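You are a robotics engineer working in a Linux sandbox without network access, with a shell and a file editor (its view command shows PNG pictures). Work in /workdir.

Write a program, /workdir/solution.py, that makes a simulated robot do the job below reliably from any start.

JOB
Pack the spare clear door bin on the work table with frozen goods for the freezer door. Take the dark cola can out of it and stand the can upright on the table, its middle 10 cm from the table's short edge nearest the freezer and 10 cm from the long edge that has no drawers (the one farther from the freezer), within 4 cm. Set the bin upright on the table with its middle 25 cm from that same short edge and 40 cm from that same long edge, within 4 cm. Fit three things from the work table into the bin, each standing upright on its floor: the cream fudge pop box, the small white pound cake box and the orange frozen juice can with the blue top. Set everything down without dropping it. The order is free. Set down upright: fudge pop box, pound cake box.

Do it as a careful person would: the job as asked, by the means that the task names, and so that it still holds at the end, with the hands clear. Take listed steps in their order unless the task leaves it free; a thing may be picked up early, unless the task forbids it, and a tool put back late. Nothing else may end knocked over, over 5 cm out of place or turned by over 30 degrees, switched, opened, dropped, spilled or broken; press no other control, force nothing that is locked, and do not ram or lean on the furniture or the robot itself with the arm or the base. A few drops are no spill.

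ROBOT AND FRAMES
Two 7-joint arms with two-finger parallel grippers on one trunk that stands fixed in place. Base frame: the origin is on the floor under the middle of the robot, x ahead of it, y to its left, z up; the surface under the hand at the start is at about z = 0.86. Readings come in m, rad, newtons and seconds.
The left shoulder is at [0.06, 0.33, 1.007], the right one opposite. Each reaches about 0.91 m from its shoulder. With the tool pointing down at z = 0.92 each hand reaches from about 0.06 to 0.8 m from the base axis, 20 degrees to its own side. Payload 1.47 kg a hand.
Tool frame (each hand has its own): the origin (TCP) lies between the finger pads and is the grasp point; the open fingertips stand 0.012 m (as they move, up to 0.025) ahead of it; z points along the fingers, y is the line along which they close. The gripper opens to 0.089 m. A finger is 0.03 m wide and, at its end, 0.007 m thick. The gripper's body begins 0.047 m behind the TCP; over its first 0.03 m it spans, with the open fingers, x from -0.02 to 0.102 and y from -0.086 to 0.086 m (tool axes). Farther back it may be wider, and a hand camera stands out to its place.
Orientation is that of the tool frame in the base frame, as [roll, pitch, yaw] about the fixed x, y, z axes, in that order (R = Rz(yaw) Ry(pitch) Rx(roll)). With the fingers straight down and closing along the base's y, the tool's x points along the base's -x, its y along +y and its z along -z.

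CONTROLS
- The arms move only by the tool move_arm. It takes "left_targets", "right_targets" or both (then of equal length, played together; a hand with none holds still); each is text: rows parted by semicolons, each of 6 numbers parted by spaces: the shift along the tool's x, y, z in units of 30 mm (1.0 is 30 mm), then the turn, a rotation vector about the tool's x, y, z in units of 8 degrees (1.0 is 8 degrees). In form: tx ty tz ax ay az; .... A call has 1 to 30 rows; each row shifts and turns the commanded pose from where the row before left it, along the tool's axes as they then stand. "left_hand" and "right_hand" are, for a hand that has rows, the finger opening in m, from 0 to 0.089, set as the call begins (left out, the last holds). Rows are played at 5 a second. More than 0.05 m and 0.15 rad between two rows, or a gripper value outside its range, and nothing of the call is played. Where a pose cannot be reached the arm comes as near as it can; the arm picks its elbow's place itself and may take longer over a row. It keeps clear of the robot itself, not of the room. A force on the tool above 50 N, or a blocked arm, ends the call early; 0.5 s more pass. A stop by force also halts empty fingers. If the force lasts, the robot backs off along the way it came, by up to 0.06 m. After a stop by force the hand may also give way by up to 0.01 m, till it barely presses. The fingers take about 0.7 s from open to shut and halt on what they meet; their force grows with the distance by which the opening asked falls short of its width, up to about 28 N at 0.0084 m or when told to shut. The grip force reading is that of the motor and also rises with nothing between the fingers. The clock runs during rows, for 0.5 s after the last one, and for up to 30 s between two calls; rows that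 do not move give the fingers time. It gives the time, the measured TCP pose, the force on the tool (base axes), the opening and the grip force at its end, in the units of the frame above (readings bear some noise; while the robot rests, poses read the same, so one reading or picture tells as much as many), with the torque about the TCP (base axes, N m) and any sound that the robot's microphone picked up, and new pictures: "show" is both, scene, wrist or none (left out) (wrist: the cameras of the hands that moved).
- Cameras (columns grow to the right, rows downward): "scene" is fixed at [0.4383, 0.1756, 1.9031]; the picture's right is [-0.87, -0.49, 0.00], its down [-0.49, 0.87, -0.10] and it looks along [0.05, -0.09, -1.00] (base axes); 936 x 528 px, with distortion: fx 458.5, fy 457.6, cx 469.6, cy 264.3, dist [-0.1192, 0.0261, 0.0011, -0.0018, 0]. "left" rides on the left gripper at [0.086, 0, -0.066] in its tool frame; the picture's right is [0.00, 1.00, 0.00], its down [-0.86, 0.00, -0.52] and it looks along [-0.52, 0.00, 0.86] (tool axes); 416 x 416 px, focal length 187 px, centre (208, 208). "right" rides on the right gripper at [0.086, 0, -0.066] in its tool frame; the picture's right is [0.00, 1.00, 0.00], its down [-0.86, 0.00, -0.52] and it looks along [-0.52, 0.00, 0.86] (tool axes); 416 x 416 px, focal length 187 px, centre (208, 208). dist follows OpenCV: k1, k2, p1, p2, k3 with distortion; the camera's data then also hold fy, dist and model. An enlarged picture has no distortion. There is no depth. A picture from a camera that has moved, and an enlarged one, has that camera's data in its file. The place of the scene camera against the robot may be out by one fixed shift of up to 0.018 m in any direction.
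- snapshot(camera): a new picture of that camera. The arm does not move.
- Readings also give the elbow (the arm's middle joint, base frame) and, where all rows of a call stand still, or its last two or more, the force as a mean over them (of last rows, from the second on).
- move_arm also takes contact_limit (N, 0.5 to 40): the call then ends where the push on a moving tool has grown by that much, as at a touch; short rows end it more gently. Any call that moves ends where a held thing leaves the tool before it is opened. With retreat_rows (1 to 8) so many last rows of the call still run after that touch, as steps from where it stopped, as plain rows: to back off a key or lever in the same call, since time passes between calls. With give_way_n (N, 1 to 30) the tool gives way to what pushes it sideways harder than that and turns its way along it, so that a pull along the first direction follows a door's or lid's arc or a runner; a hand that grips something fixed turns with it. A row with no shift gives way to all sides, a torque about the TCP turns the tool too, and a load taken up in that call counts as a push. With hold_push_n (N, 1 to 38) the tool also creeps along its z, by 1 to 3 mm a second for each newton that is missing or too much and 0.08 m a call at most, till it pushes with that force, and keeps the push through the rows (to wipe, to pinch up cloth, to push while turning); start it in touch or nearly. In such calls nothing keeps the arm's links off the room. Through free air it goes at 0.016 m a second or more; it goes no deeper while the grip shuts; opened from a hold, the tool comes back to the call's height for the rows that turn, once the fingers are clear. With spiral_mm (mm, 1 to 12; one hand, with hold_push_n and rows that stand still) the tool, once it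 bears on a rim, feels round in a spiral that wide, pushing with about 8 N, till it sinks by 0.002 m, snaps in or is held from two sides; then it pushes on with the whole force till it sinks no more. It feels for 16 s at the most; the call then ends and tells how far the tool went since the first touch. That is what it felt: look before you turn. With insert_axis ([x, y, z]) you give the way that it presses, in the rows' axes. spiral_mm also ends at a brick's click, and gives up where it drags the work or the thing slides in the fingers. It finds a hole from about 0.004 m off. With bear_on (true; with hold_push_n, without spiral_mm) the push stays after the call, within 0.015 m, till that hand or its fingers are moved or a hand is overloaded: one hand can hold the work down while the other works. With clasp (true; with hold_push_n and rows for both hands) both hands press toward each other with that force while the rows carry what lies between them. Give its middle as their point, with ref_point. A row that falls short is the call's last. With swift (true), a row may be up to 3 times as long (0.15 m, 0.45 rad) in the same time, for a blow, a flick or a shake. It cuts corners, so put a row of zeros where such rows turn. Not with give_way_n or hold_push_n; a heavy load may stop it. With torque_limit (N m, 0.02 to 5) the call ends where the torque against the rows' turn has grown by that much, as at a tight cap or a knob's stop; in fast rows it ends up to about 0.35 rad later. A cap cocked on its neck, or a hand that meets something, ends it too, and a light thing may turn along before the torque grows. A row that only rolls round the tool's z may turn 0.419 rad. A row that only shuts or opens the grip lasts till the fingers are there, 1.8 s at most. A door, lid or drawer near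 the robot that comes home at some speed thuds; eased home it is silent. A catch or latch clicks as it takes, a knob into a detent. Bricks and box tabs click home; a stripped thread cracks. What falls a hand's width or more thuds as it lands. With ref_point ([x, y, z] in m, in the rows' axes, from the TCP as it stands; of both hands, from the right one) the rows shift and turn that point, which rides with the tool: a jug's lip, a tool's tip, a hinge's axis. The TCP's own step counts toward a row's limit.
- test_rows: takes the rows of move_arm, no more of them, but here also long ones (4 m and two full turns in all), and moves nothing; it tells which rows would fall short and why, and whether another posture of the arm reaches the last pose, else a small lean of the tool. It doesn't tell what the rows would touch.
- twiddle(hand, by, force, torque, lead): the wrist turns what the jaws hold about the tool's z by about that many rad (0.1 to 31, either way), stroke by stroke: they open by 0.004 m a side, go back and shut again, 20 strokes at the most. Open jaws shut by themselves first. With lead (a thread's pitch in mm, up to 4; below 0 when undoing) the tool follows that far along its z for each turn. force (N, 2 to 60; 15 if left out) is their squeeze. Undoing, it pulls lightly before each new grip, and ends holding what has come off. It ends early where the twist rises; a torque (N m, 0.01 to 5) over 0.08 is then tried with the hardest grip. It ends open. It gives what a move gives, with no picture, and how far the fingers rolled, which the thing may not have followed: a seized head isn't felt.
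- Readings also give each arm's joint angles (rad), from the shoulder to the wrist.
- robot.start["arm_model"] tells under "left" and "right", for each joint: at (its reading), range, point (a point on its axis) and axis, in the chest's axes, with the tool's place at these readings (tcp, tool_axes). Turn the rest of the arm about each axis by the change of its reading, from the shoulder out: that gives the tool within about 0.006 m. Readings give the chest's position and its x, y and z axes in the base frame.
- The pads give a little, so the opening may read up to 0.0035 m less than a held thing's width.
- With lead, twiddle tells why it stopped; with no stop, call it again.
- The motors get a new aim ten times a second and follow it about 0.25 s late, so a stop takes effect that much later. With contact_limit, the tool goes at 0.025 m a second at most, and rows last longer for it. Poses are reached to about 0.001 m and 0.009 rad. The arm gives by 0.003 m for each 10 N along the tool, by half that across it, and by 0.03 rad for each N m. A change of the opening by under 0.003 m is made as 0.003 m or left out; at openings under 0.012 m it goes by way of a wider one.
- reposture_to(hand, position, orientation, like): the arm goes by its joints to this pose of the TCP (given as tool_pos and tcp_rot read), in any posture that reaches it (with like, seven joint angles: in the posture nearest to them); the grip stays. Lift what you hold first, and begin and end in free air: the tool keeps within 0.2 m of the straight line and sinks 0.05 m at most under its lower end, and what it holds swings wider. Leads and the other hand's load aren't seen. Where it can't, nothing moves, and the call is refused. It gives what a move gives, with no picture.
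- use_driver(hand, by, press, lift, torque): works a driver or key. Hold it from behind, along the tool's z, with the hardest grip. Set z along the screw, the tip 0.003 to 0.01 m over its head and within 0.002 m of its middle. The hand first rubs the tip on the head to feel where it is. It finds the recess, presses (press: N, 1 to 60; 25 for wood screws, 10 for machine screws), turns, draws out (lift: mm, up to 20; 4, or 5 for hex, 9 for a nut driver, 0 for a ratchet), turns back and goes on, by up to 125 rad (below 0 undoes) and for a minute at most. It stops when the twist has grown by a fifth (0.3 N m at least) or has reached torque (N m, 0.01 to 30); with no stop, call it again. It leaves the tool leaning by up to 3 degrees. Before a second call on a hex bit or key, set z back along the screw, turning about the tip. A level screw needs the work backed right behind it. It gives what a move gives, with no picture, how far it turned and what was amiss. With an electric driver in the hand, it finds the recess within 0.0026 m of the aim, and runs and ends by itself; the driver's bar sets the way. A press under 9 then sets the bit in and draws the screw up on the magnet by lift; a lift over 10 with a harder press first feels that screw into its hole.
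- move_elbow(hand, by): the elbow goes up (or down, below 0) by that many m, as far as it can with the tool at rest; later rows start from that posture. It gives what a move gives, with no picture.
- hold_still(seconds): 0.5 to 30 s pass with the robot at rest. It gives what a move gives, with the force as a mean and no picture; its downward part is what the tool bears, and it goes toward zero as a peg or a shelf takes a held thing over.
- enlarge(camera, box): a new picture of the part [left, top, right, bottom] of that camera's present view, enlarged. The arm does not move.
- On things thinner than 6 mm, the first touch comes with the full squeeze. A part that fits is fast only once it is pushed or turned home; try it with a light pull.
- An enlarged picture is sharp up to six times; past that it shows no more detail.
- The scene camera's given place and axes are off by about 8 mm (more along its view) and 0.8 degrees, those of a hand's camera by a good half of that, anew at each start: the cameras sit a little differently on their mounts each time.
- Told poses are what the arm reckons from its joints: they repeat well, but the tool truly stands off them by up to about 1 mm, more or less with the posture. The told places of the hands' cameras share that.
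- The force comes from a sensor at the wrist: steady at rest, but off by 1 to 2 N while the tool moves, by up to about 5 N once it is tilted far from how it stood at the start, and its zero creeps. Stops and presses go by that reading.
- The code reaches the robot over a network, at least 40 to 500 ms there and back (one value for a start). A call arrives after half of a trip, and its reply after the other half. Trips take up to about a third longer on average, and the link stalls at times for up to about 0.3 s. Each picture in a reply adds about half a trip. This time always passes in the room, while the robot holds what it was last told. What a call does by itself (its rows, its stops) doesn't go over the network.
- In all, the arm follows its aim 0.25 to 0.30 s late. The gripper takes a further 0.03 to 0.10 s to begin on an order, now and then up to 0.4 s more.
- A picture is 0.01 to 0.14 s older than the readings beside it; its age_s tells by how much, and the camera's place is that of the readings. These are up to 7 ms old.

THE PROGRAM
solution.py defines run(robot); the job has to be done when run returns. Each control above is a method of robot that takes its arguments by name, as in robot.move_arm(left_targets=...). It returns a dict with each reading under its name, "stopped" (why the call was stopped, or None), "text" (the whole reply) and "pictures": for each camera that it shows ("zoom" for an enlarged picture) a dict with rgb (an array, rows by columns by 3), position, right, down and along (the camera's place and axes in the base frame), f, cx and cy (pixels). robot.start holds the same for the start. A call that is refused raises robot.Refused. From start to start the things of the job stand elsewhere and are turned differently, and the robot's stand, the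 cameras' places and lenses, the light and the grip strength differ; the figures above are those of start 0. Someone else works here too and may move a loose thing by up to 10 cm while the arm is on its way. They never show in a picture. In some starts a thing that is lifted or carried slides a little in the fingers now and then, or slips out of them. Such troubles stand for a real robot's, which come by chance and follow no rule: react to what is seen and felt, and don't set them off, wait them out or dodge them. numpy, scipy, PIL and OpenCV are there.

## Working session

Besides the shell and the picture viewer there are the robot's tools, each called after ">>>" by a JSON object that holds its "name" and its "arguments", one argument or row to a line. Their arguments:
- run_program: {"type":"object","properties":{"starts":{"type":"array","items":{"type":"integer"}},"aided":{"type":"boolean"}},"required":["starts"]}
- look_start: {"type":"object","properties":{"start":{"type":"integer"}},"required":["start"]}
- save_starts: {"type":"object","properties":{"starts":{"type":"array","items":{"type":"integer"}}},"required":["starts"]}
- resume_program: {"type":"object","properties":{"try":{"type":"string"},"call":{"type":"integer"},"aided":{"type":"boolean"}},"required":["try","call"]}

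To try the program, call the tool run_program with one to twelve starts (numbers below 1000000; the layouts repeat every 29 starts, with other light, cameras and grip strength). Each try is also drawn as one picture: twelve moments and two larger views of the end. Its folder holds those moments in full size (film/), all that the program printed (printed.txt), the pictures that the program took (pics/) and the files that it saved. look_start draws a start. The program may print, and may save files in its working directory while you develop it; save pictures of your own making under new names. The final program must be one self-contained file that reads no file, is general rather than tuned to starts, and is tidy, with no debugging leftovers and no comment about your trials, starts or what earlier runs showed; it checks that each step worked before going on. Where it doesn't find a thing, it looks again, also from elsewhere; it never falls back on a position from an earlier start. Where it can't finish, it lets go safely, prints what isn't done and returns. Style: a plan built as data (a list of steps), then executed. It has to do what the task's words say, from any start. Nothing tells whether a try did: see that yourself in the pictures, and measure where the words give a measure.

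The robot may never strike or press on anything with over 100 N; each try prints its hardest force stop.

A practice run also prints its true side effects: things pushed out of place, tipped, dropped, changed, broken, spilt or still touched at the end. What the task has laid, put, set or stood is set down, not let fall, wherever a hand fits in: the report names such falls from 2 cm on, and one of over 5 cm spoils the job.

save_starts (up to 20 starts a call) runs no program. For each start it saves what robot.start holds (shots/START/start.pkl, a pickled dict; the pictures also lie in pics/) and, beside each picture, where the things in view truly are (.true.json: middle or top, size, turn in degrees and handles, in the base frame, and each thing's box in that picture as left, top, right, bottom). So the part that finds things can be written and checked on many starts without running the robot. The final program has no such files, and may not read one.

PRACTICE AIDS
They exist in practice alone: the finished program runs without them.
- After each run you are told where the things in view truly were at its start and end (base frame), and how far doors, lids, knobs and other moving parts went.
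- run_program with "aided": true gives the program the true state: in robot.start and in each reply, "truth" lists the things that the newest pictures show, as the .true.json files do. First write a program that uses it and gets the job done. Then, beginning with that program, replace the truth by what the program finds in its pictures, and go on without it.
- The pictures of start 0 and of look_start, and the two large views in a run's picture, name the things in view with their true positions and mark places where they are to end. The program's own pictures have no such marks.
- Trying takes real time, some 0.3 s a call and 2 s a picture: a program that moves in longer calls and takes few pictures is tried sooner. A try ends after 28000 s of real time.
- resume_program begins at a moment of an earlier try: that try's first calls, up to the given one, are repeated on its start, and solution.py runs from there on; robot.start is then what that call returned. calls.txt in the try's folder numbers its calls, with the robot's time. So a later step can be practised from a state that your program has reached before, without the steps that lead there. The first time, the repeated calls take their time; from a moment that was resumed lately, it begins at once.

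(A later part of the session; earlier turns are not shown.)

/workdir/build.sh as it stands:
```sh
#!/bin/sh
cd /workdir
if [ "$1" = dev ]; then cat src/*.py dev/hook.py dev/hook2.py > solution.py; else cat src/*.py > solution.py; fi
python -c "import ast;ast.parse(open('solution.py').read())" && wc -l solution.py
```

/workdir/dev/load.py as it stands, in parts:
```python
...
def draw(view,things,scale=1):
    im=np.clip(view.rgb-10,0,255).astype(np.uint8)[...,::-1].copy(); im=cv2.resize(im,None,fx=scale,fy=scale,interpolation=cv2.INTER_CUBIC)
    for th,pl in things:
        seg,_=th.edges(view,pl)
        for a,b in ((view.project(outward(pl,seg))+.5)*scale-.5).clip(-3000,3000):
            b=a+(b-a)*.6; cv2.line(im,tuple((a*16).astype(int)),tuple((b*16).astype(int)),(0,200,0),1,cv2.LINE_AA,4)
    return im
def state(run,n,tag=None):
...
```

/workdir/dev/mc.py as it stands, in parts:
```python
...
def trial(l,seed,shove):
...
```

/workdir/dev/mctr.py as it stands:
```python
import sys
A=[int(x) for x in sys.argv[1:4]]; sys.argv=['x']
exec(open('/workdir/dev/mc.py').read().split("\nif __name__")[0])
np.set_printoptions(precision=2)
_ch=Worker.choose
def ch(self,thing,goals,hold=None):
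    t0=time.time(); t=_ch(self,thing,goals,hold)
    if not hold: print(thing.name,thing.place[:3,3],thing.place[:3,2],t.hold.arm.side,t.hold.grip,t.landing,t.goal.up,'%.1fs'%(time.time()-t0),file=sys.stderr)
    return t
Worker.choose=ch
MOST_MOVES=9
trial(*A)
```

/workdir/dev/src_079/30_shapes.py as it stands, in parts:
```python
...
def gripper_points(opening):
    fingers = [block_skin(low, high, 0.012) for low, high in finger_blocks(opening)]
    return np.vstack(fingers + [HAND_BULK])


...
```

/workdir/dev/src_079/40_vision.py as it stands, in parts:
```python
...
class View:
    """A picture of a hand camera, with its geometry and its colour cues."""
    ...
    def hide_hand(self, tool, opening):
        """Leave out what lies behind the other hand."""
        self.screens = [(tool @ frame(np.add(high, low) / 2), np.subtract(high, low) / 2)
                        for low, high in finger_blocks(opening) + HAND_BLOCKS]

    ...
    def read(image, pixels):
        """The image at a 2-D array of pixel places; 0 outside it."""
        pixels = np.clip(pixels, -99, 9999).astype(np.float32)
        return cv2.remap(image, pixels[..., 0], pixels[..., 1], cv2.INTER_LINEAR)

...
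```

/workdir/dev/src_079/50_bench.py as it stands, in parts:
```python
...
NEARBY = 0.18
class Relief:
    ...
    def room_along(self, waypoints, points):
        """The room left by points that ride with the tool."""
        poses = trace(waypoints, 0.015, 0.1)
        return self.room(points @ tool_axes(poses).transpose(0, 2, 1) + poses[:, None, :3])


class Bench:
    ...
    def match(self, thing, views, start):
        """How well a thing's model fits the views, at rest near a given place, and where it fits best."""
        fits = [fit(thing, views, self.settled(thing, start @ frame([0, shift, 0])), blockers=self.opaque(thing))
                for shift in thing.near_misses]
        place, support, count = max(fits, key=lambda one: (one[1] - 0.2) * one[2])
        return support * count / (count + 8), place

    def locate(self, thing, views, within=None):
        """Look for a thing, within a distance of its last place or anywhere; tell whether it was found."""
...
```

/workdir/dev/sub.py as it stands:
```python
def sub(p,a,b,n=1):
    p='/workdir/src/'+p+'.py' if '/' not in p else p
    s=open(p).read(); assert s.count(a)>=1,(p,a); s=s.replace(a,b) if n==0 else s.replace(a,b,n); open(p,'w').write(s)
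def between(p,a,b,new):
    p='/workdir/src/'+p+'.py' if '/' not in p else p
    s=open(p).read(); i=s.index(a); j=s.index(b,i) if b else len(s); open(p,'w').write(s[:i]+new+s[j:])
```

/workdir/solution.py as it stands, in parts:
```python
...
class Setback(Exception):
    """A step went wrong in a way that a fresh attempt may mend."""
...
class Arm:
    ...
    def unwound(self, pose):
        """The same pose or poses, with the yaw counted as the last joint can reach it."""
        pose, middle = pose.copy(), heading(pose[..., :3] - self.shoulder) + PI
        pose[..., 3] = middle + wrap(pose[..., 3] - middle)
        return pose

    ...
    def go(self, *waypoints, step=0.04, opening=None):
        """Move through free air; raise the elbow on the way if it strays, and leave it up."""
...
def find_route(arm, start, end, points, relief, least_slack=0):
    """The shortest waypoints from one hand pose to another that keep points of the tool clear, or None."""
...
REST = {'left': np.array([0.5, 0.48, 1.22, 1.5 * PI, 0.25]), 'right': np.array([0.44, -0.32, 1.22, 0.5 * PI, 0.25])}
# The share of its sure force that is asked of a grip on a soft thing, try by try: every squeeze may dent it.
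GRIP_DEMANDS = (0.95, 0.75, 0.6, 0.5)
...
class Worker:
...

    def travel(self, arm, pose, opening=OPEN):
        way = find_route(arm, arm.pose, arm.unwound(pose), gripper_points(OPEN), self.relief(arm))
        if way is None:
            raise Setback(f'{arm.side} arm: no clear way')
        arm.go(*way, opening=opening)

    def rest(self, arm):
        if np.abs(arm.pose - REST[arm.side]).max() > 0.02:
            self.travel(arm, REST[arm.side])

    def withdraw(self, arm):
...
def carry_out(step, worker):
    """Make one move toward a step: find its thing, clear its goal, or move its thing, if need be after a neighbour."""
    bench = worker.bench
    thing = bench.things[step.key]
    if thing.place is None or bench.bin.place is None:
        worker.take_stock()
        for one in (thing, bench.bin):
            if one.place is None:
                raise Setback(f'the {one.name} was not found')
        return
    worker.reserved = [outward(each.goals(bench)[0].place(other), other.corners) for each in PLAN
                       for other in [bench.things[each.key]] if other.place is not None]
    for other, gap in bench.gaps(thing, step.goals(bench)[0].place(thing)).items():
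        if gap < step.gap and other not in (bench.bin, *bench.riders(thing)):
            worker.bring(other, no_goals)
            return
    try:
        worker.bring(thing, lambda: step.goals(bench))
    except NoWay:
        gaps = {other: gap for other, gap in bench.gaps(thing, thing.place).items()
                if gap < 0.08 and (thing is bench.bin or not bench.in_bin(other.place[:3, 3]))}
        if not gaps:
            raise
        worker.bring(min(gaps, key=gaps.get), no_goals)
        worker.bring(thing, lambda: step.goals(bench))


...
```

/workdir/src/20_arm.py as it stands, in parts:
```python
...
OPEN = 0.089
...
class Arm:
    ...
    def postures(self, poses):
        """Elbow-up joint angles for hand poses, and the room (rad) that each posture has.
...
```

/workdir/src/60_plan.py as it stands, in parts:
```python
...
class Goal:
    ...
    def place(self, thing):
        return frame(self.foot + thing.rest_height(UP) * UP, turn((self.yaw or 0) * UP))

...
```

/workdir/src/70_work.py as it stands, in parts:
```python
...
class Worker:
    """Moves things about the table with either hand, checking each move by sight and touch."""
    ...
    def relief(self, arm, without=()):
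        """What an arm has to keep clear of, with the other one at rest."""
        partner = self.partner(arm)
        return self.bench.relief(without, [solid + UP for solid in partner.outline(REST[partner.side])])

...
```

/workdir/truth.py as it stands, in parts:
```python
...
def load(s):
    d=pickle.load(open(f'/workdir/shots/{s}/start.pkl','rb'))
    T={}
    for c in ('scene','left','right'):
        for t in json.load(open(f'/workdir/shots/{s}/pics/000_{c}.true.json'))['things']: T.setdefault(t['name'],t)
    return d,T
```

```bash
sleep 560;  wc -l /tmp/a.txt /tmp/b.txt; cat /tmp/a.txt /tmp/b.txt | grep -E "LEFT|Setback|NOWAY|Error|PULL" | cut -c1-230; cat /tmp/a.txt /tmp/b.txt | awk '{n=gsub(/\*/,"*"); if(n>=4) print}' | cut -c1-250
```

```text
  112 /tmp/a.txt
  112 /tmp/b.txt
  224 total
8 13 cake->[0.96, 0.43] Lcola(-0.4,-0.4) Ldoor Ljuic LEFT Setback: no way was found to move the pound cake box; Setback: no way was found to move the pound cake box; Se 5s
16 10 bin(0.58,0.17,4) jui(0.35,0.17,-81L) fud(0.41,-0.22,-159) cak(0.69,0.42,32)  Rpop* Lcola Ldoor LEFT Setback: no way was found to move the frozen juice can; Setback: no way was found to move the frozen juice can 28s
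27 10 bin(0.67,0.17,-8) jui(0.26,0.27,61) fud(0.28,-0.15,18) cak(0.82,0.28,-78L)  Rpop* Lcola Ldoor Ljuic LEFT Setback: no way was found to move the pound cake box; Setback: no way was found to move the pound cake box; Se 10s
20 11 bin(0.54,0.08,-1) jui(0.44,0.46,0) fud(0.70,-0.10,-97) cak(0.67,0.31,159)  Lcola Ldoor Ljuic Lcake LEFT Setback: no way was found to move the fudge pop box; Setback: no way was found to move the fudge pop box; Setb 16s
6 12 bin(0.59,0.06,2) jui(0.68,0.45,99) fud(0.38,-0.16,147) cak(0.82,0.29,92L)  Rcola(-0.2,-0.2) Ldoor Ljuic LEFT Setback: no way was found to move the pound cake box; Setback: no way was found to move the pound cake box; Se 6s
6 13 bin(0.66,0.10,-4) jui(0.54,0.43,58) fud(0.68,-0.21,-89) cak(0.75,0.46,1)  Lcola(-0.2,-0.2) LEFT Setback: left arm: no clear way; Setback: left arm: no clear way; Setback: left arm: no clear way; Setback: le 6s
20 13 bin(0.58,0.12,2) jui(0.39,0.45,50) fud(0.41,-0.17,111) cak(0.75,0.51,92L)  Lcola Ldoor Ljuic LEFT Setback: no way was found to move the pound cake box; Setback: no way was found to move the pound cake box; Se 5s
18 12 bin(0.64,0.12,2) jui(0.27,0.36,-138L) fud(0.47,-0.07,114) cak(0.49,0.23,-127)  Lcola Rpop* Lcake* Ldoor Ljuic* Ljuic*(0.5,-1.1) Ljuic Lcake Rpop   14s
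```

```bash
cd /workdir && python dev/mcwhy.py 16 10 2 2>&1 | head -12; cp pics/relief.png pics/r1.png; python dev/mcwhy.py 20 11 2 2>&1 | head -12; python -c "
import cv2,numpy as np
cv2.imwrite('/workdir/pics/r2.png',np.hstack([cv2.imread('/workdir/pics/r1.png'),cv2.imread('/workdir/pics/relief.png')]))"
cat > /tmp/p.py <<'EOF'
import sys; sys.argv=['x']
exec(open('/workdir/dev/mc.py').read().split("\nif __name__")[0])
np.set_printoptions(precision=3)
_t=Worker.travel
def t(self,arm,pose,opening=OPEN):
    try: _t(self,arm,pose,opening)
    except Setback:
        rel=self.relief(arm); print(arm.pose,pose,arm.postures(np.array([arm.pose,pose]))[1],[rel.room_along([p],gripper_points(OPEN)) for p in (arm.pose,pose)],file=sys.stderr); os._exit(0)
Worker.travel=t
trial(6,13,2)
EOF
python /tmp/p.py; python dev/mctr.py 6 13 2
```

```text
frozen juice can [[ 0.     0.987  0.162  0.346]
 [-0.     0.162 -0.987  0.174]
 [-1.     0.     0.     0.892]
 [ 0.     0.     0.     1.   ]] 104 15
left [0.348 0.161 0.905 1.733 0.   ] 0.93 0.0 (array([0.348, 0.161, 1.024, 1.733, 0.   ]), np.float64(0.022))
left [0.348 0.161 0.905 4.875 0.   ] 1.02 0.0 (array([0.348, 0.161, 1.024, 4.875, 0.   ]), np.float64(0.022))
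left [0.348 0.161 0.905 1.733 0.2  ] 1.07 0.0 (array([0.348, 0.161, 1.024, 1.733, 0.2  ]), np.float64(0.022))
left [ 0.348  0.161  0.905  1.733 -0.2  ] 1.07 0.0 (array([ 0.348,  0.161,  1.024,  1.733, -0.2  ]), np.float64(0.022))
left [0.349 0.156 0.91  1.733 0.   ] 1.11 0.0 (array([0.349, 0.156, 1.029, 1.733, 0.   ]), np.float64(0.022))
left [ 0.348  0.161  0.905  4.875 -0.2  ] 1.16 0.0 (array([ 0.348,  0.161,  1.024,  4.875, -0.2  ]), np.float64(0.022))
right [0.348 0.161 0.905 4.875 0.   ] 1.16 0.0 (array([0.348, 0.161, 1.024, 4.875, 0.   ]), np.float64(0.022))
left [0.348 0.161 0.905 4.875 0.2  ] 1.16 0.0 (array([0.348, 0.161, 1.024, 4.875, 0.2  ]), np.float64(0.022))
fudge pop box [[-0.122  0.993  0.     0.698]
 [-0.993 -0.122  0.    -0.095]
 [ 0.     0.     1.     0.922]
 [ 0.     0.     0.     1.   ]] 21 41
right [ 0.698 -0.095  0.957  4.59  -0.2  ] 2.00 0.0 (array([ 0.698, -0.095,  0.957,  4.59 , -0.2  ]), np.float64(0.0))
right [ 0.698 -0.095  0.957  1.448  0.2  ] 2.06 0.0 (array([ 0.698, -0.095,  0.957,  1.448,  0.2  ]), np.float64(0.0))
right [ 0.698 -0.095  0.966  4.59  -0.35 ] 2.12 0.0 (array([ 0.698, -0.095,  0.966,  4.59 , -0.35 ]), np.float64(0.0))
right [ 0.698 -0.095  0.966  1.448  0.35 ] 2.18 0.0 (array([ 0.698, -0.095,  0.966,  1.448,  0.35 ]), np.float64(0.0))
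right [ 0.698 -0.095  0.966  4.59  -0.2  ] 2.21 0.0 (array([ 0.698, -0.095,  0.966,  4.59 , -0.2  ]), np.float64(0.0))
right [ 0.698 -0.095  0.966  4.59  -0.5  ] 2.21 0.0 (array([ 0.698, -0.095,  0.966,  4.59 , -0.5  ]), np.float64(0.0))
right [ 0.698 -0.095  0.966  1.448  0.2  ] 2.27 0.0 (array([ 0.698, -0.095,  0.966,  1.448,  0.2  ]), np.float64(0.0))
right [ 0.698 -0.095  0.975  4.59  -0.35 ] 2.32 0.0 (array([ 0.698, -0.095,  0.975,  4.59 , -0.35 ]), np.float64(0.0))
6 13 bin(0.66,0.10,-4) jui(0.54,0.43,58) fud(0.68,-0.21,-89) cak(0.75,0.46,1)  Lcola(-0.2,-0.2) LEFT Setback: left arm: no clear way; Setback: left arm: no clear way; Setback: left arm: no clear way; Setback: le 5s[ 0.3   -0.197  1.035  0.393 -0.185] [0.598 0.103 1.006 1.501 0.   ] [0.669 0.736] [0.0, 0.022]
cola can [0.66 0.1  0.92] [0. 0. 1.] left [ 0.66  0.1   0.95  3.14 -0.2 ] [ 0.44  0.35  0.95  3.14 -0.2 ] [0. 0. 1.] 1.2s
door bin [0.66 0.1  0.86] [0. 0. 1.] left [0.6  0.1  0.94 1.5  0.  ] [0.38 0.1  0.94 1.57 0.  ] [0. 0. 1.] 0.2s
door bin [0.66 0.1  0.86] [0. 0. 1.] left [0.6  0.1  0.94 1.5  0.  ] [0.38 0.1  0.94 1.57 0.  ] [0. 0. 1.] 0.2s
door bin [0.66 0.1  0.86] [0. 0. 1.] left [0.6  0.1  0.94 1.5  0.  ] [0.38 0.1  0.94 1.57 0.  ] [0. 0. 1.] 0.2s
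door bin [0.66 0.1  0.86] [0. 0. 1.] left [0.6  0.1  0.94 1.5  0.  ] [0.38 0.1  0.94 1.57 0.  ] [0. 0. 1.] 0.2s
door bin [0.66 0.1  0.86] [0. 0. 1.] left [0.6  0.1  0.94 1.5  0.  ] [0.38 0.1  0.94 1.57 0.  ] [0. 0. 1.] 0.2s
```

View /workdir/pics/r2.png

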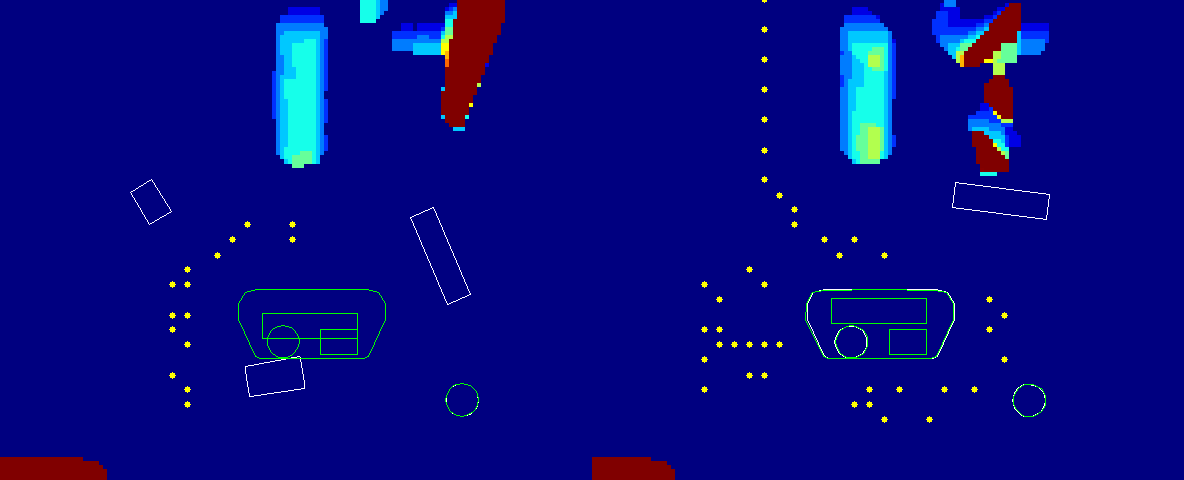

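```bash
cd /workdir && cat > /tmp/e5.py <<'EOF'
exec(open('/workdir/dev/sub.py').read())
between('70_work','    def travel(','    def rest(','''    def travel(self, arm, pose, opening=OPEN):
        """Take the hand to a pose; from a cramped place it first edges into the open."""
        relief, points, nearby = self.relief(arm), gripper_points(OPEN), arm.pose + NUDGES
        start = max(arm.pose, *nearby[arm.postures(nearby)[1] > 0], key=lambda one: relief.room_along([one], points))
        way = find_route(arm, start, arm.unwound(pose), points, relief)
        if way is None:
            raise Setback(f'{arm.side} arm: no clear way')
        arm.go(start, *way, opening=opening)

''')
sub('70_work','start = max(arm.pose, *nearby[arm.postures(nearby)[1] > 0], key=lambda one: relief.room_along([one], points))',
 'start = max([arm.pose, *nearby[arm.postures(nearby)[1] > 0]], key=lambda at: relief.room_along([at], points))')
sub('70_work','# The share of its sure force','''NUDGES = 0.03 * np.array([(0, 0, 1, 0, 0), (-1, 0, 0, 0, 0), (0, 1, 0, 0, 0), (0, -1, 0, 0, 0), (1, 0, 0, 0, 0)])
# The share of its sure force''')
sub('80_job','''        if gap < step.gap and other not in''','''        finger_room = 0 if other.upright else 0.025
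        if gap < step.gap + finger_room and other not in''')
EOF
python /tmp/e5.py; ./build.sh; awk 'length>120' solution.py; python dev/mc.py 2 '[13]' 6; python dev/mc.py 2 '[10]' 16; timeout 400 python dev/mc.py 0 '[0]' | cut -c1-150; ./build.sh dev
```

```text
1857 solution.py
6 13 bin(0.66,0.10,-4) jui(0.54,0.43,58) fud(0.68,-0.21,-89) cak(0.75,0.46,1)  Lcola(-0.2,-0.2) Ldoor Ljuic Lcake(-0.2,-0.2) LEFT Setback: right arm: no clear way; Setback: right arm: no clear way; Setback: right arm: no clear way; Setback: 12s
16 10 bin(0.58,0.17,4) jui(0.35,0.17,-81L) fud(0.41,-0.22,-159) cak(0.69,0.42,32)  Rpop* Lcola Ljuic*(0.5,-1.0) Ldoor Ljuic Lcake Rpop   10s
0 0  Rcola Ldoor Ljuic Lcake Rpop   6s
1 0  Lcola Ldoor Ljuic Lcake Rpop(-0.2,-0.2)   5s
2 0  Rcola(-0.2,-0.2) Ldoor Ljuic Lcake(-0.2,-0.2) Rpop(-0.2,-0.2)   7s
3 0  Rcola(-0.2,-0.2) Ldoor Ljuic Lcake Lpop   7s
4 0  Rcola Ldoor Ljuic Lcake* Lcake*(-0.5,1.1) Lcake Rpop   8s
5 0  Lcola Ldoor Ljuic(-0.2,-0.2) Lcake*(-0.9,-0.9) Lcake Rpop(-0.2,-0.2)   8s
6 0  Rcola Ldoor Lcake* Ljuic*(0.5,-1.1) Ljuic Lcake Rpop(-0.2,-0.2)   10s
7 0  Rcola(-0.2,-0.2) Ldoor Ljuic Lcake Rpop   7s
8 0  Lcola(-0.2,-0.2) Ldoor Ljuic Lcake*(-0.8,-0.8) Lcake Rpop   10s
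9 0  Rcola(-0.2,-0.2) Ldoor Ljuic Lcake(-0.5,-0.5) Rpop   9s
10 0  Rcola(-0.2,-0.2) Ldoor Ljuic Lcake Lpop   7s
11 0  Lcola Ldoor Ljuic Lcake Lpop   6s
12 0  Lcola Ldoor Ljuic Lcake Lpop(-0.2,-0.2)   6s
13 0  Rcola Ldoor Ljuic Lcake Rpop   9s
14 0  Rcola Ldoor Ljuic Lcake(-0.2,-0.2) Rpop   9s
16 0  Lcola(0.2,0.2) Ldoor Ljuic Lcake Rpop(-0.3,-0.4)   7s
17 0  Rcola Ldoor Ljuic Lcake Rpop   10s
18 0  Lcola Ldoor Ljuic Lcake Rpop   8s
19 0  Lcola Ldoor Ljuic Lcake Rpop   8s
20 0  Lcola Ldoor Ljuic Lcake Lpop   5s
21 0  Lcola Ldoor Ljuic Lcake(-0.5,-0.5) Lpop(-0.2,-0.2)   7s
22 0  Lcola Ldoor Ljuic Lcake Rpop   9s
23 0  Lcola Ldoor Ljuic Lcake Rpop   7s
24 0  Rcola(-0.2,-0.2) Ldoor Ljuic Lcake Rpop   10s
25 0  Lcola(-0.2,-0.2) Ldoor Ljuic Lcake(-0.3,-0.3) Rpop   8s
26 0  Lcola(-0.3,-0.4) Ldoor Ljuic Lcake Rpop(-0.2,-0.2)   8s
27 0  Lcola Ldoor Ljuic Lcake(-0.2,-0.2) Rpop   9s
28 0  Lcola Ldoor Ljuic Lcake(-0.5,-0.5) Rpop(-0.2,-0.2)   8s
1945 solution.py
```

```bash
cd /workdir && grep PLAN $(ls runs/*_start{6,35,64,209}/log.txt 2>/dev/null | tail -1) | cut -c1-150; cat > /tmp/p.py <<'EOF'
import sys; sys.argv=['x']
exec(open('/workdir/dev/mc.py').read().split("\nif __name__")[0])
np.set_printoptions(precision=3)
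_t=Worker.travel
def t(self,arm,pose,opening=OPEN):
    try: _t(self,arm,pose,opening)
    except Setback:
        rel=self.relief(arm); print(arm.pose,pose,arm.postures(np.array([arm.pose,pose]))[1],[rel.room_along([p],gripper_points(OPEN)) for p in (arm.pose,pose)],file=sys.stderr); os._exit(0)
Worker.travel=t
trial(6,13,2)
EOF
python /tmp/p.py
```

```text
 26  44.6 PLAN cola can right [0.56, 0.033, 0.95, 3.142, 0.0] w 0.065 to [0.3, -0.201, 0.947, 3.142, 0.0] GOAL 1.0s
 54 109.2 PLAN door bin left [0.494, 0.033, 0.944, 1.574, 0.0] w 0.0025 to [0.385, 0.099, 0.944, 1.571, 0.0] GOAL 0.1s
 79 143.6 PLAN pound cake box left [0.685, 0.342, 0.957, 1.908, 0.0] w 0.075 to [0.5, 0.41, 0.957, 1.963, 0.0] spot 0.3s
115 203.1 PLAN frozen juice can left [0.632, 0.286, 0.905, 1.907, 0.5] w 0.064 to [0.375, 0.332, 0.929, 1.963, -1.071] spot 0.2s
145 240.4 PLAN frozen juice can left [0.38, 0.32, 0.943, 3.142, 0.0] w 0.064 to [0.415, 0.157, 0.946, 3.142, 0.0] GOAL 0.6s
175 282.3 PLAN pound cake box left [0.5, 0.411, 0.957, 1.972, 0.0] w 0.075 to [0.415, 0.045, 0.96, 3.134, 0.0] GOAL 0.2s
210 339.6 PLAN fudge pop box right [0.53, -0.242, 0.957, 2.963, 0.0] w 0.05 to [0.478, 0.103, 0.96, 4.705, 0.0] GOAL 0.2s[ 0.44  -0.32   1.22   1.571  0.25 ] [ 0.687 -0.209  1.035  4.715  0.   ] [0.834 0.236] [0.022, 0.0]
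```

```bash
cd /workdir && python - <<'EOF'
exec(open('/workdir/dev/sub.py').read())
sub('70_work','self.relief(arm), gripper_points(OPEN), arm.pose + NUDGES','self.relief(arm), gripper_points(opening), arm.pose + NUDGES')
EOF
python dev/mc.py 2 '[13]' 6; ./build.sh dev; cat dev/odd.py
```

```text
6 13 bin(0.66,0.10,-4) jui(0.54,0.43,58) fud(0.68,-0.21,-89) cak(0.75,0.46,1)  Lcola(-0.2,-0.2) Ldoor Ljuic Lcake(-0.2,-0.2) Rpop   7s
1945 solution.py
import sys,glob,re
import numpy as np
for f in sorted(sum([glob.glob('/workdir/runs/%s/log.txt'%a) for a in sys.argv[1:]],[])):
    print('==',f[14:-8]); L=open(f).read().split('\n'); cur=''
    for i,l in enumerate(L):
        show=False
        if 'PLAN' in l: cur=l.split('PLAN ')[1][:5]
        m=re.search(r'err \[([^\]]*)\]',l)
        if m and np.abs(np.array(m[1].split(),float)).max()>4: show=True
        if 'SETBACK' in l or 'False' in l or 'Traceback' in l or 'Error' in l: show=True
        if 'STOP' in l and not 'squeezed' in ''.join(L[i+1:i+3]): show=True
        if 'TRUTH' in l:
            a,b=[np.array(eval(x)) for x in re.findall(r'\[[^\]]*\]',l)[:2]]
            if a[2]-b[2]<0.003 and np.abs(a-b).max()>0.006 and not 'refit' in L[i+1] or 'tilt 0' not in l: show=True
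        if 'touch' in l:
            z=float(re.search(r'\[([^\]]*)\]',l)[1].split()[2])
            if not 7<z<17 and 'TEST' not in L[i+1]: show=True
        if 'slid [' in l:
            if np.abs(np.array(re.search(r'slid \[([^\]]*)\]',l)[1].split(),float)).max()>5 or abs(float(re.search(r'(-?\d+) deg',l)[1]))>3: show=True
        if show: print(re.sub(r' +',' ',l).replace('frozen juice can','juice').replace('pound cake box','cake').replace('fudge pop box','fudge').replace('door bin','bin')[:135])
```

>>> {"name": "run_program", "arguments": {
  "starts": [269,266,270,258,248,253,260,267],
  "aided": true
}}

```text
start 269: the program ran to its end; ended at 325 s after 207 calls; force stops 0; side effects: none; picture: runs/081_start269/film.png
truly, at the start (base frame, m): drink can middle [0.675, 0.1, 0.921], turned 90.0 degrees; work table top [0.95, 0.1, 0.86], turned 90.0 degrees; door bin middle [0.678, 0.1, 0.908], turned 90.0 degrees; fudge pop box middle [0.546, -0.145, 0.922], turned -31.0 degrees; spare door bin top [0.675, 0.1, 0.863], turned 90.0 degrees; pound cake box middle [0.895, 0.453, 0.922], turned 104.0 degrees; frozen juice can middle [0.343, 0.267, 0.915], turned -74.0 degrees
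truly, at the end (base frame, m): drink can middle [0.351, -0.202, 0.917], turned 90.0 degrees; work table top [0.95, 0.1, 0.86], turned 90.0 degrees; door bin middle [0.501, 0.098, 0.908], turned 90.0 degrees; fudge pop box middle [0.527, 0.108, 0.926], turned 91.0 degrees; spare door bin top [0.498, 0.098, 0.863], turned 90.0 degrees; pound cake box middle [0.466, 0.044, 0.926], turned 91.0 degrees; frozen juice can middle [0.467, 0.156, 0.919], turned -75.0 degrees
truly, parts that move: cloth drawer slides from 0 (shut) to 360 (open) mm: -0 at the start, -0 to -0 on the way, -0 at the end

start 266: the program ran to its end; ended at 336 s after 207 calls; force stops 0; side effects: none; picture: runs/081_start266/film.png
truly, at the start (base frame, m): drink can middle [0.649, 0.15, 0.921], turned 90.0 degrees; work table top [0.95, 0.15, 0.86], turned 90.0 degrees; door bin middle [0.651, 0.15, 0.908], turned 90.0 degrees; fudge pop box middle [0.618, -0.142, 0.922], turned 138.0 degrees; spare door bin top [0.649, 0.15, 0.863], turned 90.0 degrees; pound cake box middle [0.866, 0.454, 0.922], turned 51.0 degrees; frozen juice can middle [0.716, 0.436, 0.915], turned -97.0 degrees
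truly, at the end (base frame, m): drink can middle [0.352, -0.15, 0.917], turned 90.0 degrees; work table top [0.95, 0.15, 0.86], turned 90.0 degrees; door bin middle [0.501, 0.15, 0.908], turned 91.0 degrees; fudge pop box middle [0.529, 0.159, 0.926], turned 92.0 degrees; spare door bin top [0.498, 0.15, 0.863], turned 91.0 degrees; pound cake box middle [0.466, 0.095, 0.926], turned 91.0 degrees; frozen juice can middle [0.465, 0.206, 0.919], turned -97.0 degrees
truly, parts that move: cloth drawer slides from 0 (shut) to 360 (open) mm: -0 at the start, -0 to -0 on the way, -0 at the end

start 270: the program ran to its end; ended at 357 s after 201 calls; force stops 0; side effects: none; picture: runs/081_start270/film.png
truly, at the start (base frame, m): drink can middle [0.61, 0.053, 0.921], turned 90.0 degrees; work table top [0.95, 0.1, 0.86], turned 90.0 degrees; door bin middle [0.612, 0.053, 0.908], turned 90.0 degrees; fudge pop box middle [0.564, -0.224, 0.922], turned 151.0 degrees; spare door bin top [0.61, 0.053, 0.863], turned 90.0 degrees; pound cake box middle [0.818, 0.422, 0.922], turned 65.0 degrees; frozen juice can middle [0.549, 0.462, 0.915], turned 177.0 degrees
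truly, at the end (base frame, m): drink can middle [0.349, -0.201, 0.917], turned 90.0 degrees; work table top [0.95, 0.1, 0.86], turned 90.0 degrees; door bin middle [0.498, 0.101, 0.908], turned 90.0 degrees; fudge pop box middle [0.527, 0.107, 0.926], turned -90.0 degrees; pound cake box middle [0.463, 0.046, 0.926], turned 89.0 degrees; frozen juice can middle [0.466, 0.16, 0.919], turned 176.0 degrees
truly, parts that move: cloth drawer slides from 0 (shut) to 360 (open) mm: -0 at the start, -0 to -0 on the way, -0 at the end
Setback: the pound cake box was not as expected

start 258: the program ran to its end; ended at 361 s after 176 calls; force stops 0; side effects: none; picture: runs/081_start258/film.png
truly, at the start (base frame, m): drink can middle [0.706, 0.1, 0.921], turned 90.0 degrees; work table top [0.95, 0.1, 0.86], turned 90.0 degrees; door bin middle [0.708, 0.1, 0.908], turned 90.0 degrees; fudge pop box middle [0.605, -0.134, 0.922], turned -177.0 degrees; spare door bin top [0.706, 0.1, 0.863], turned 90.0 degrees; pound cake box middle [0.592, 0.323, 0.922], turned 85.0 degrees; frozen juice can middle [0.478, 0.316, 0.915], turned -177.0 degrees
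truly, at the end (base frame, m): drink can middle [0.351, -0.199, 0.917], turned 68.0 degrees; work table top [0.95, 0.1, 0.86], turned 90.0 degrees; door bin middle [0.502, 0.099, 0.908], turned 90.0 degrees; fudge pop box middle [0.531, 0.11, 0.926], turned -90.0 degrees; pound cake box middle [0.467, 0.045, 0.926], turned -90.0 degrees; frozen juice can middle [0.469, 0.158, 0.919], turned -176.0 degrees
truly, parts that move: cloth drawer slides from 0 (shut) to 360 (open) mm: -0 at the start, -0 to -0 on the way, -0 at the end

start 248: the program ran to its end; ended at 320 s after 173 calls; force stops 0; side effects: none; picture: runs/081_start248/film.png
truly, at the start (base frame, m): drink can middle [0.666, 0.1, 0.921], turned 90.0 degrees; work table top [0.9, 0.1, 0.86], turned 90.0 degrees; door bin middle [0.668, 0.1, 0.908], turned 90.0 degrees; fudge pop box middle [0.764, -0.163, 0.922], turned -125.0 degrees; spare door bin top [0.666, 0.1, 0.863], turned 90.0 degrees; pound cake box middle [0.707, 0.423, 0.922], turned -155.0 degrees; frozen juice can middle [0.511, 0.329, 0.915], turned 4.0 degrees
truly, at the end (base frame, m): drink can middle [0.302, -0.199, 0.917], turned 45.0 degrees; work table top [0.9, 0.1, 0.86], turned 90.0 degrees; door bin middle [0.456, 0.102, 0.908], turned 90.0 degrees; fudge pop box middle [0.485, 0.107, 0.926], turned -89.0 degrees; spare door bin top [0.453, 0.102, 0.863], turned 90.0 degrees; pound cake box middle [0.42, 0.047, 0.926], turned 91.0 degrees; frozen juice can middle [0.421, 0.158, 0.919], turned -18.0 degrees
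truly, parts that move: cloth drawer slides from 0 (shut) to 360 (open) mm: -0 at the start, -0 to -0 on the way, -0 at the end

start 253: the program ran to its end; ended at 369 s after 208 calls; force stops 0; side effects: none; picture: runs/081_start253/film.png
truly, at the start (base frame, m): drink can middle [0.644, 0.2, 0.921], turned 90.0 degrees; work table top [0.9, 0.2, 0.86], turned 90.0 degrees; door bin middle [0.646, 0.2, 0.908], turned 90.0 degrees; fudge pop box middle [0.604, -0.088, 0.922], turned -13.0 degrees; spare door bin top [0.644, 0.2, 0.863], turned 90.0 degrees; pound cake box middle [0.775, 0.567, 0.922], turned 143.0 degrees; frozen juice can middle [0.297, 0.399, 0.915], turned -94.0 degrees
truly, at the end (base frame, m): drink can middle [0.303, -0.102, 0.917], turned 90.0 degrees; work table top [0.9, 0.2, 0.86], turned 90.0 degrees; door bin middle [0.45, 0.198, 0.908], turned 90.0 degrees; fudge pop box middle [0.475, 0.205, 0.926], turned -90.0 degrees; spare door bin top [0.448, 0.198, 0.863], turned 90.0 degrees; pound cake box middle [0.41, 0.143, 0.926], turned 90.0 degrees; frozen juice can middle [0.416, 0.256, 0.919], turned -96.0 degrees
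truly, parts that move: cloth drawer slides from 0 (shut) to 360 (open) mm: -0 at the start, -0 to -0 on the way, -0 at the end
Setback: the pound cake box slipped out of the fingers

start 260: the program ran to its end; ended at 305 s after 188 calls; force stops 0; side effects: none; picture: runs/081_start260/film.png
truly, at the start (base frame, m): drink can middle [0.61, 0.135, 0.921], turned 90.0 degrees; work table top [0.95, 0.1, 0.86], turned 90.0 degrees; door bin middle [0.612, 0.135, 0.908], turned 90.0 degrees; fudge pop box middle [0.6, -0.189, 0.922], turned -179.0 degrees; spare door bin top [0.61, 0.135, 0.863], turned 90.0 degrees; pound cake box middle [0.813, 0.332, 0.922], turned 61.0 degrees; frozen juice can middle [0.361, 0.472, 0.915], turned -178.0 degrees
truly, at the end (base frame, m): drink can middle [0.348, -0.2, 0.917], turned 135.0 degrees; work table top [0.95, 0.1, 0.86], turned 90.0 degrees; door bin middle [0.498, 0.099, 0.908], turned 90.0 degrees; fudge pop box middle [0.528, 0.107, 0.926], turned -89.0 degrees; spare door bin top [0.496, 0.099, 0.863], turned 90.0 degrees; pound cake box middle [0.464, 0.044, 0.926], turned 90.0 degrees; frozen juice can middle [0.465, 0.157, 0.919], turned -178.0 degrees
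truly, parts that move: cloth drawer slides from 0 (shut) to 360 (open) mm: -0 at the start, -0 to -0 on the way, -0 at the end

start 267: the program ran to its end; ended at 408 s after 250 calls; force stops 0; side effects: none; picture: runs/081_start267/film.png
truly, at the start (base frame, m): drink can middle [0.56, 0.033, 0.921], turned 90.0 degrees; work table top [0.9, 0.1, 0.86], turned 90.0 degrees; door bin middle [0.562, 0.033, 0.908], turned 90.0 degrees; fudge pop box middle [0.53, -0.241, 0.922], turned -10.0 degrees; spare door bin top [0.56, 0.033, 0.863], turned 90.0 degrees; pound cake box middle [0.684, 0.34, 0.922], turned 19.0 degrees; frozen juice can middle [0.627, 0.296, 0.891], turned -164.0 degrees
truly, at the end (base frame, m): drink can middle [0.304, -0.198, 0.917], turned 90.0 degrees; work table top [0.9, 0.1, 0.86], turned 90.0 degrees; door bin middle [0.454, 0.101, 0.908], turned 91.0 degrees; fudge pop box middle [0.483, 0.106, 0.926], turned 91.0 degrees; spare door bin top [0.452, 0.101, 0.863], turned 91.0 degrees; pound cake box middle [0.418, 0.047, 0.926], turned 91.0 degrees; frozen juice can middle [0.419, 0.159, 0.919], turned 120.0 degrees
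truly, parts that move: cloth drawer slides from 0 (shut) to 360 (open) mm: -0 at the start, -0 to -0 on the way, -0 at the end
```

```bash
cd /workdir && python dev/odd.py '081*' | cut -c1-150; grep -n -B22 -A12 SETBACK runs/081_start270/log.txt | cut -c1-190; grep -n -B14 -A14 SETBACK runs/081_start253/log.txt | cut -c1-190
```

```text
== 081_start248
== 081_start253
141 260.8 STOP move_arm stopped in row 5 (left hand): the held thing left the tool; the commanded pose is now the []
143 260.8 load cake slid [-1.1 -0.3 5.7] -0 deg err [-0.8 -1.5 -0.1 0.2] tilt 0/0 w 0.0637 2.1N
147 269.0 load cake slid [-2. -0.1 4.4] -0 deg err [-1.7 0.2 25.8 0.2] tilt 0/0 w 0.0640 1.9N
149 276.0 touch [ 0.8 -0.4 29.3] [ 0. -0.1 0.2]
161 294.1 SETBACK in deliver the cake slipped out of the fingers
== 081_start258
== 081_start260
== 081_start266
== 081_start267
 78 151.5 SETBACK in choose no way was found to move the juice
== 081_start269
127 211.2 load cake slid [2. 0.3 2.5] 4 deg err [-0.6 1.2 0.5 0. ] tilt 4/1 0.83/21 w 0.0648 3.1N
== 081_start270
110 190.6 locate cake True err [-17. -0.8 -37. 89.5] tilt 90/0 0.82/35 0.72/32 0.72/32 0.68/31 0.6s
130 224.9 SETBACK in bring the cake was not as expected
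15- 65 131.4 plan door bin left [0.545, 0.052, 0.944, 1.572, -0.0] w 0.0025 to [0.432, 0.099, 0.943, 1.57, 0.003] GOAL 0.1s
16- 69 135.2 load door bin slid [-0.1  0.6  1.2] -0 deg err [ 0.6 -2.1 -0.2  0.1] tilt 0/1  0.47/110 w 0.0036 25.8N
17- 69 135.2 plan door bin left [0.432, 0.099, 0.969, 1.57, 0.003] w 0.0025 to [0.432, 0.099, 0.945, 1.569, -0.001] GOAL 0.2s
18- 74 142.2    touch [-1.   0.3 11.5] [-0.2  0.1 -1.8]
19- 79 146.4 refit door bin True err [-1.1 -1.9  0.   0.5] tilt 0/0 0.53/172 0.53/172 0.37/170 0.34/165
20- 79 146.4 PLAN frozen juice can left [0.549, 0.463, 0.943, 3.142, 0.0] w 0.064 to [0.463, 0.157, 0.946, 3.142, 0.0] GOAL 1.2s
21- 84 151.9 locate frozen juice can True err [-0.3  0.3  0.5  0. ] tilt 0/0 0.91/93 0.90/93 0.22/80 0.13/81 0.7s
22- 89 162.3 plan frozen juice can left [0.549, 0.462, 0.943, 3.14, -0.0] w 0.064 to [0.461, 0.158, 0.945, 3.142, 0.007] GOAL 0.2s
23- 93 168.0 refit door bin True err [-0.5 -1.1  0.   0.4] tilt 0/0 0.76/48 0.59/147 0.59/147 0.59/147
24- 93 168.0 load frozen juice can slid [-0.3 -0.2 -0.3] 1 deg err [-1.1 -1.   0.6  0. ] tilt 0/0   w 0.0629 27.8N
25- 93 168.0 plan frozen juice can left [0.479, 0.158, 1.064, 3.142, 0.007] w 0.064 to [0.463, 0.159, 0.945, 3.142, 0.019] GOAL 0.1s
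26- 98 180.2    touch [ 1.2  0.9 13.2] [ 0.  -0.1 -3.4]
27-105 186.0 refit frozen juice can True err [-0.9  0.1 -0.5  0. ] tilt 0/0 0.87/93
28-105 186.0 refit door bin True err [-0.4 -0.6  0.  -0.4] tilt 0/0 0.58/138 0.57/138 0.56/138 0.36/128
29-105 186.0 PLAN pound cake box left [0.819, 0.423, 0.957, 2.691, -0.5] w 0.075 to [0.53, 0.35, 0.957, 2.356, -0.5] spot 0.5s
30-110 190.6 top pound cake box [0.4 0.9 0. ] 0 0
31-110 190.6 locate pound cake box True err [-17.   -0.8 -37.   89.5] tilt 90/0 0.82/35 0.72/32 0.72/32 0.68/31 0.6s
32-130 224.9 locate door bin True err [-1.9 -0.6  0.  -0.5] tilt 0/0 0.55/534 0.55/534 0.54/537 0.54/534 5.1s
33-130 224.9 locate frozen juice can True err [-0.8 -0.4 -0.5  0. ] tilt 0/0 0.73/292 0.73/290 0.19/309 0.17/306 3.1s
34-130 224.9 locate cola can True err [-2.7 -1.8  0.5  0. ] tilt 0/0 0.66/229 0.65/228 0.28/163 0.23/83 2.9s
35-130 224.9 locate fudge pop box True err [-0.8 -1.7  0.5 -0.3] tilt 0/0 0.83/291 0.82/291 0.49/290 0.46/286 3.1s
36-130 224.9 locate pound cake box True err [ 0.6  0.9  0.5 -0.9] tilt 0/0 0.88/195 0.51/48 0.37/198 0.36/58 2.8s
37:130 224.9 SETBACK in bring the pound cake box was not as expected
38-130 224.9 PLAN pound cake box left [0.819, 0.423, 0.957, 2.69, -0.5] w 0.075 to [0.53, 0.35, 0.957, 2.356, -0.5] spot 0.6s
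39-135 249.3 locate pound cake box True err [-0.6  0.6  0.5 -0.4] tilt 0/0 0.91/32 0.91/32 0.85/35 0.67/27 0.6s
40-143 261.9    squeezed 0.0644 4.2
41-149 270.2    FORCE 4.2 at 64.4
42-149 270.2 plan pound cake box left [0.817, 0.423, 0.957, 2.698, -0.5] w 0.075 to [0.46, 0.047, 0.961, 3.135, -0.501] GOAL 0.2s
43-153 277.6 refit door bin True err [-1.4 -1.6  0.  -0.5] tilt 0/0 0.93/42 0.60/115 0.60/115 0.39/118
44-153 277.6 load pound cake box slid [0.5 0.  0.4] -0 deg err [-1.1 -0.3  0.4 -0.7] tilt 0/0   w 0.0640 3.7N
45-153 277.6 plan pound cake box left [0.472, 0.046, 1.08, 3.135, -0.501] w 0.075 to [0.46, 0.046, 0.961, 3.135, -0.501] GOAL 0.1s
46-158 289.4    touch [ 1.3 -0.2 13.5] [-0.1  0.1 -3.6]
47-163 293.1 refit pound cake box True err [-0.6 -0.5 -0.5  0.1] tilt 0/0 0.96/59
48-163 293.1 refit door bin True err [-1.2 -1.7  0.  -0.4] tilt 0/0 0.63/115 0.63/115 0.45/102 0.42/111
49-163 293.1 refit frozen juice can True err [-0.9  0.9 -0.5  0. ] tilt 0/0 0.80/39
36-134 250.1    squeezed 0.064 3.5
37-140 259.2    FORCE 2.7 at 64.0
38-140 259.2 plan pound cake box left [0.773, 0.566, 0.954, 4.056, -0.499] w 0.075 to [0.415, 0.144, 0.958, 3.154, -0.503] GOAL 0.2s
39-141 260.8    STOP move_arm stopped in row 5 (left hand): the held thing left the tool; the commanded pose is now the  []
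40-143 260.8 refit door bin True err [-2.5 -0.6 -0.  -0.2] tilt 0/0 1.00/27 0.57/72 0.57/72 0.55/71
41-143 260.8 load pound cake box slid [-1.1 -0.3  5.7] -0 deg err [-0.8 -1.5 -0.1  0.2] tilt 0/0   w 0.0637 2.1N
42-143 260.8 plan pound cake box left [0.773, 0.566, 0.978, 4.055, -0.501] w 0.075 to [0.412, 0.143, 0.964, 3.158, -0.504] GOAL 0.1s
43-147 269.0 refit door bin True err [-2.3  0.6 -0.  -0.3] tilt 0/0 0.69/39 0.59/116 0.59/116 0.58/116
44-147 269.0 load pound cake box slid [-2.  -0.1  4.4] -0 deg err [-1.7  0.2 25.8  0.2] tilt 0/0   w 0.0640 1.9N
45-147 269.0 plan pound cake box left [0.424, 0.143, 1.083, 3.158, -0.504] w 0.075 to [0.411, 0.144, 0.968, 3.156, -0.505] GOAL 0.1s
46-149 276.0    TRUTH pound cake box [0.427, 0.144, 1.009] 91.0 -> [0.41, 0.143, 0.926] 90.0 tilt 0
47-149 276.0    touch [ 0.8 -0.4 29.3] [ 0.  -0.1  0.2]
48-155 285.0    FORCE 0.3 at 62.7
49-161 294.1    FORCE 0.2 at 62.7
50:161 294.1 SETBACK in deliver the pound cake box slipped out of the fingers
51-167 303.1    FORCE 0.2 at 62.7
52-172 306.8 locate pound cake box True err [-1.8  2.1 -0.5 -0.3] tilt 0/0 0.72/70 0.42/64 0.31/59 0.30/65 0.7s
53-172 306.8 refit door bin True err [-2.6 -0.5 -0.   0.3] tilt 0/0 0.52/106 0.52/106 0.30/106 0.29/108
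54-172 306.8 refit frozen juice can True err [-1.4  1.7 -0.5  0. ] tilt 0/0 0.71/46
55-172 306.8 PLAN fudge pop box left [0.604, -0.088, 0.957, 2.919, -0.2] w 0.05 to [0.476, 0.206, 0.96, 1.576, -0.2] GOAL 0.4s
56-177 311.9 locate fudge pop box True err [-0.8  0.6  0.5  0.1] tilt 0/0 1.00/72 1.00/72 0.60/75 0.59/63 0.8s
57-183 325.0    squeezed 0.0477 9.2
58-189 334.1    FORCE 9.2 at 47.7
59-189 334.1 plan fudge pop box left [0.603, -0.087, 0.957, 2.916, -0.2] w 0.05 to [0.476, 0.206, 0.962, 1.575, -0.201] GOAL 0.3s
60-193 340.8 refit door bin True err [-2.8 -1.8 -0.   0.5] tilt 0/0 0.83/52 0.49/51 0.48/50 0.47/51
61-193 340.8 load fudge pop box slid [0.1 0.1 1.2] -0 deg err [-0.6  0.7 -0.8  0.6] tilt 0/0   w 0.0477 8.7N
62-193 340.8 plan fudge pop box left [0.481, 0.206, 1.115, 1.575, -0.201] w 0.05 to [0.476, 0.206, 0.963, 1.578, -0.203] GOAL 0.1s
63-198 355.6    touch [-0.8  1.3 11.6] [-0.4 -0.1 -4.8]
64-203 360.0 refit fudge pop box True err [-0.2  1.  -0.5  0.2] tilt 0/0 0.89/76
```

```bash
cd /workdir && sed -n 28,37p runs/081_start253/log.txt | cut -c1-170; grep -n "Carton(" src/30_shapes.py; cat > /tmp/p.py <<'EOF'
exec(open('/workdir/dev/load.py').read()); sys.path.insert(0,'/workdir')
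V=pickle.load(open('/workdir/runs/081_start270/views.pkl','rb'))
rec=[x for x in V if x['n']==110 and x['tag']=='locate'][-1]
w,_=state('081_start270',110,'locate'); b=w.bench; th=b.things['cake']; p0=th.place.copy()
views=[View(*v) for v in rec['views']]; views[1].hide_hand(views[0].tool,0.089)
m,p1=b.match(th,views,p0); print(m)
b.locate(th,views,within=NEARBY); print(b.match(th,views,th.place)[0])
ims=[cv2.resize(draw(v,[(th,p)],416*1.4/v.rgb.shape[0]),(582,582)) for p in (p1,th.place) for v in views]
cv2.imwrite('/workdir/pics/a.png',np.vstack([np.hstack(ims[:2]),np.hstack(ims[2:])]))
V=pickle.load(open('/workdir/runs/081_start253/views.pkl','rb'))
ims=[]
for n in (143,147):
    w,rec=state('081_start253',n,'load'); th=w.bench.things['cake']
    views=[View(*v) for v in rec['views']]
    ims+=[cv2.resize(draw(v,[(th,th.place)],416*1.4/v.rgb.shape[0]),(582,582)) for v in views]
cv2.imwrite('/workdir/pics/b.png',np.vstack([np.hstack(ims[:2]),np.hstack(ims[2:])]))
EOF
python /tmp/p.py
```

```text
103 195.9 refit door bin True err [-1.   0.3 -0.  -0.4] tilt 0/0 0.56/142 0.56/142 0.56/142 0.33/132
103 195.9 PLAN pound cake box left [0.774, 0.569, 0.957, 4.063, -0.5] w 0.075 to [0.5, 0.5, 0.957, 4.32, -0.5] spot 0.6s
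108 201.2 locate pound cake box True err [-1.7 -0.5  0.5 -0.7] tilt 0/0 0.98/52 0.98/52 0.43/57 0.43/42 0.6s
114 213.9    STOP move_arm stopped in row 1 (left hand): the held thing left the tool; the commanded pose is now the  []
116 220.1    STOP move_arm stopped in row 1 (left hand): the held thing left the tool; the commanded pose is now the  []
118 225.8    squeezed 0.0637 2.7
124 234.8    FORCE 2.9 at 64.0
132 244.4    STOP move_arm stopped in row 1 (left hand): the held thing left the tool; the commanded pose is now the  []
134 250.1    squeezed 0.064 3.5
140 259.2    FORCE 2.7 at 64.0
184:class Carton(Thing):
205:        return Carton(self.name, size, self.give, self.sure_force)
350:        'fudge': Carton('fudge pop box', (0.19, 0.05, 0.125), give=0.095, sure_force=5.5),
351:        'cake': Carton('pound cake box', (0.075, 0.05, 0.125), give=0.144, sure_force=3.25),
0.575
0.66858745
```

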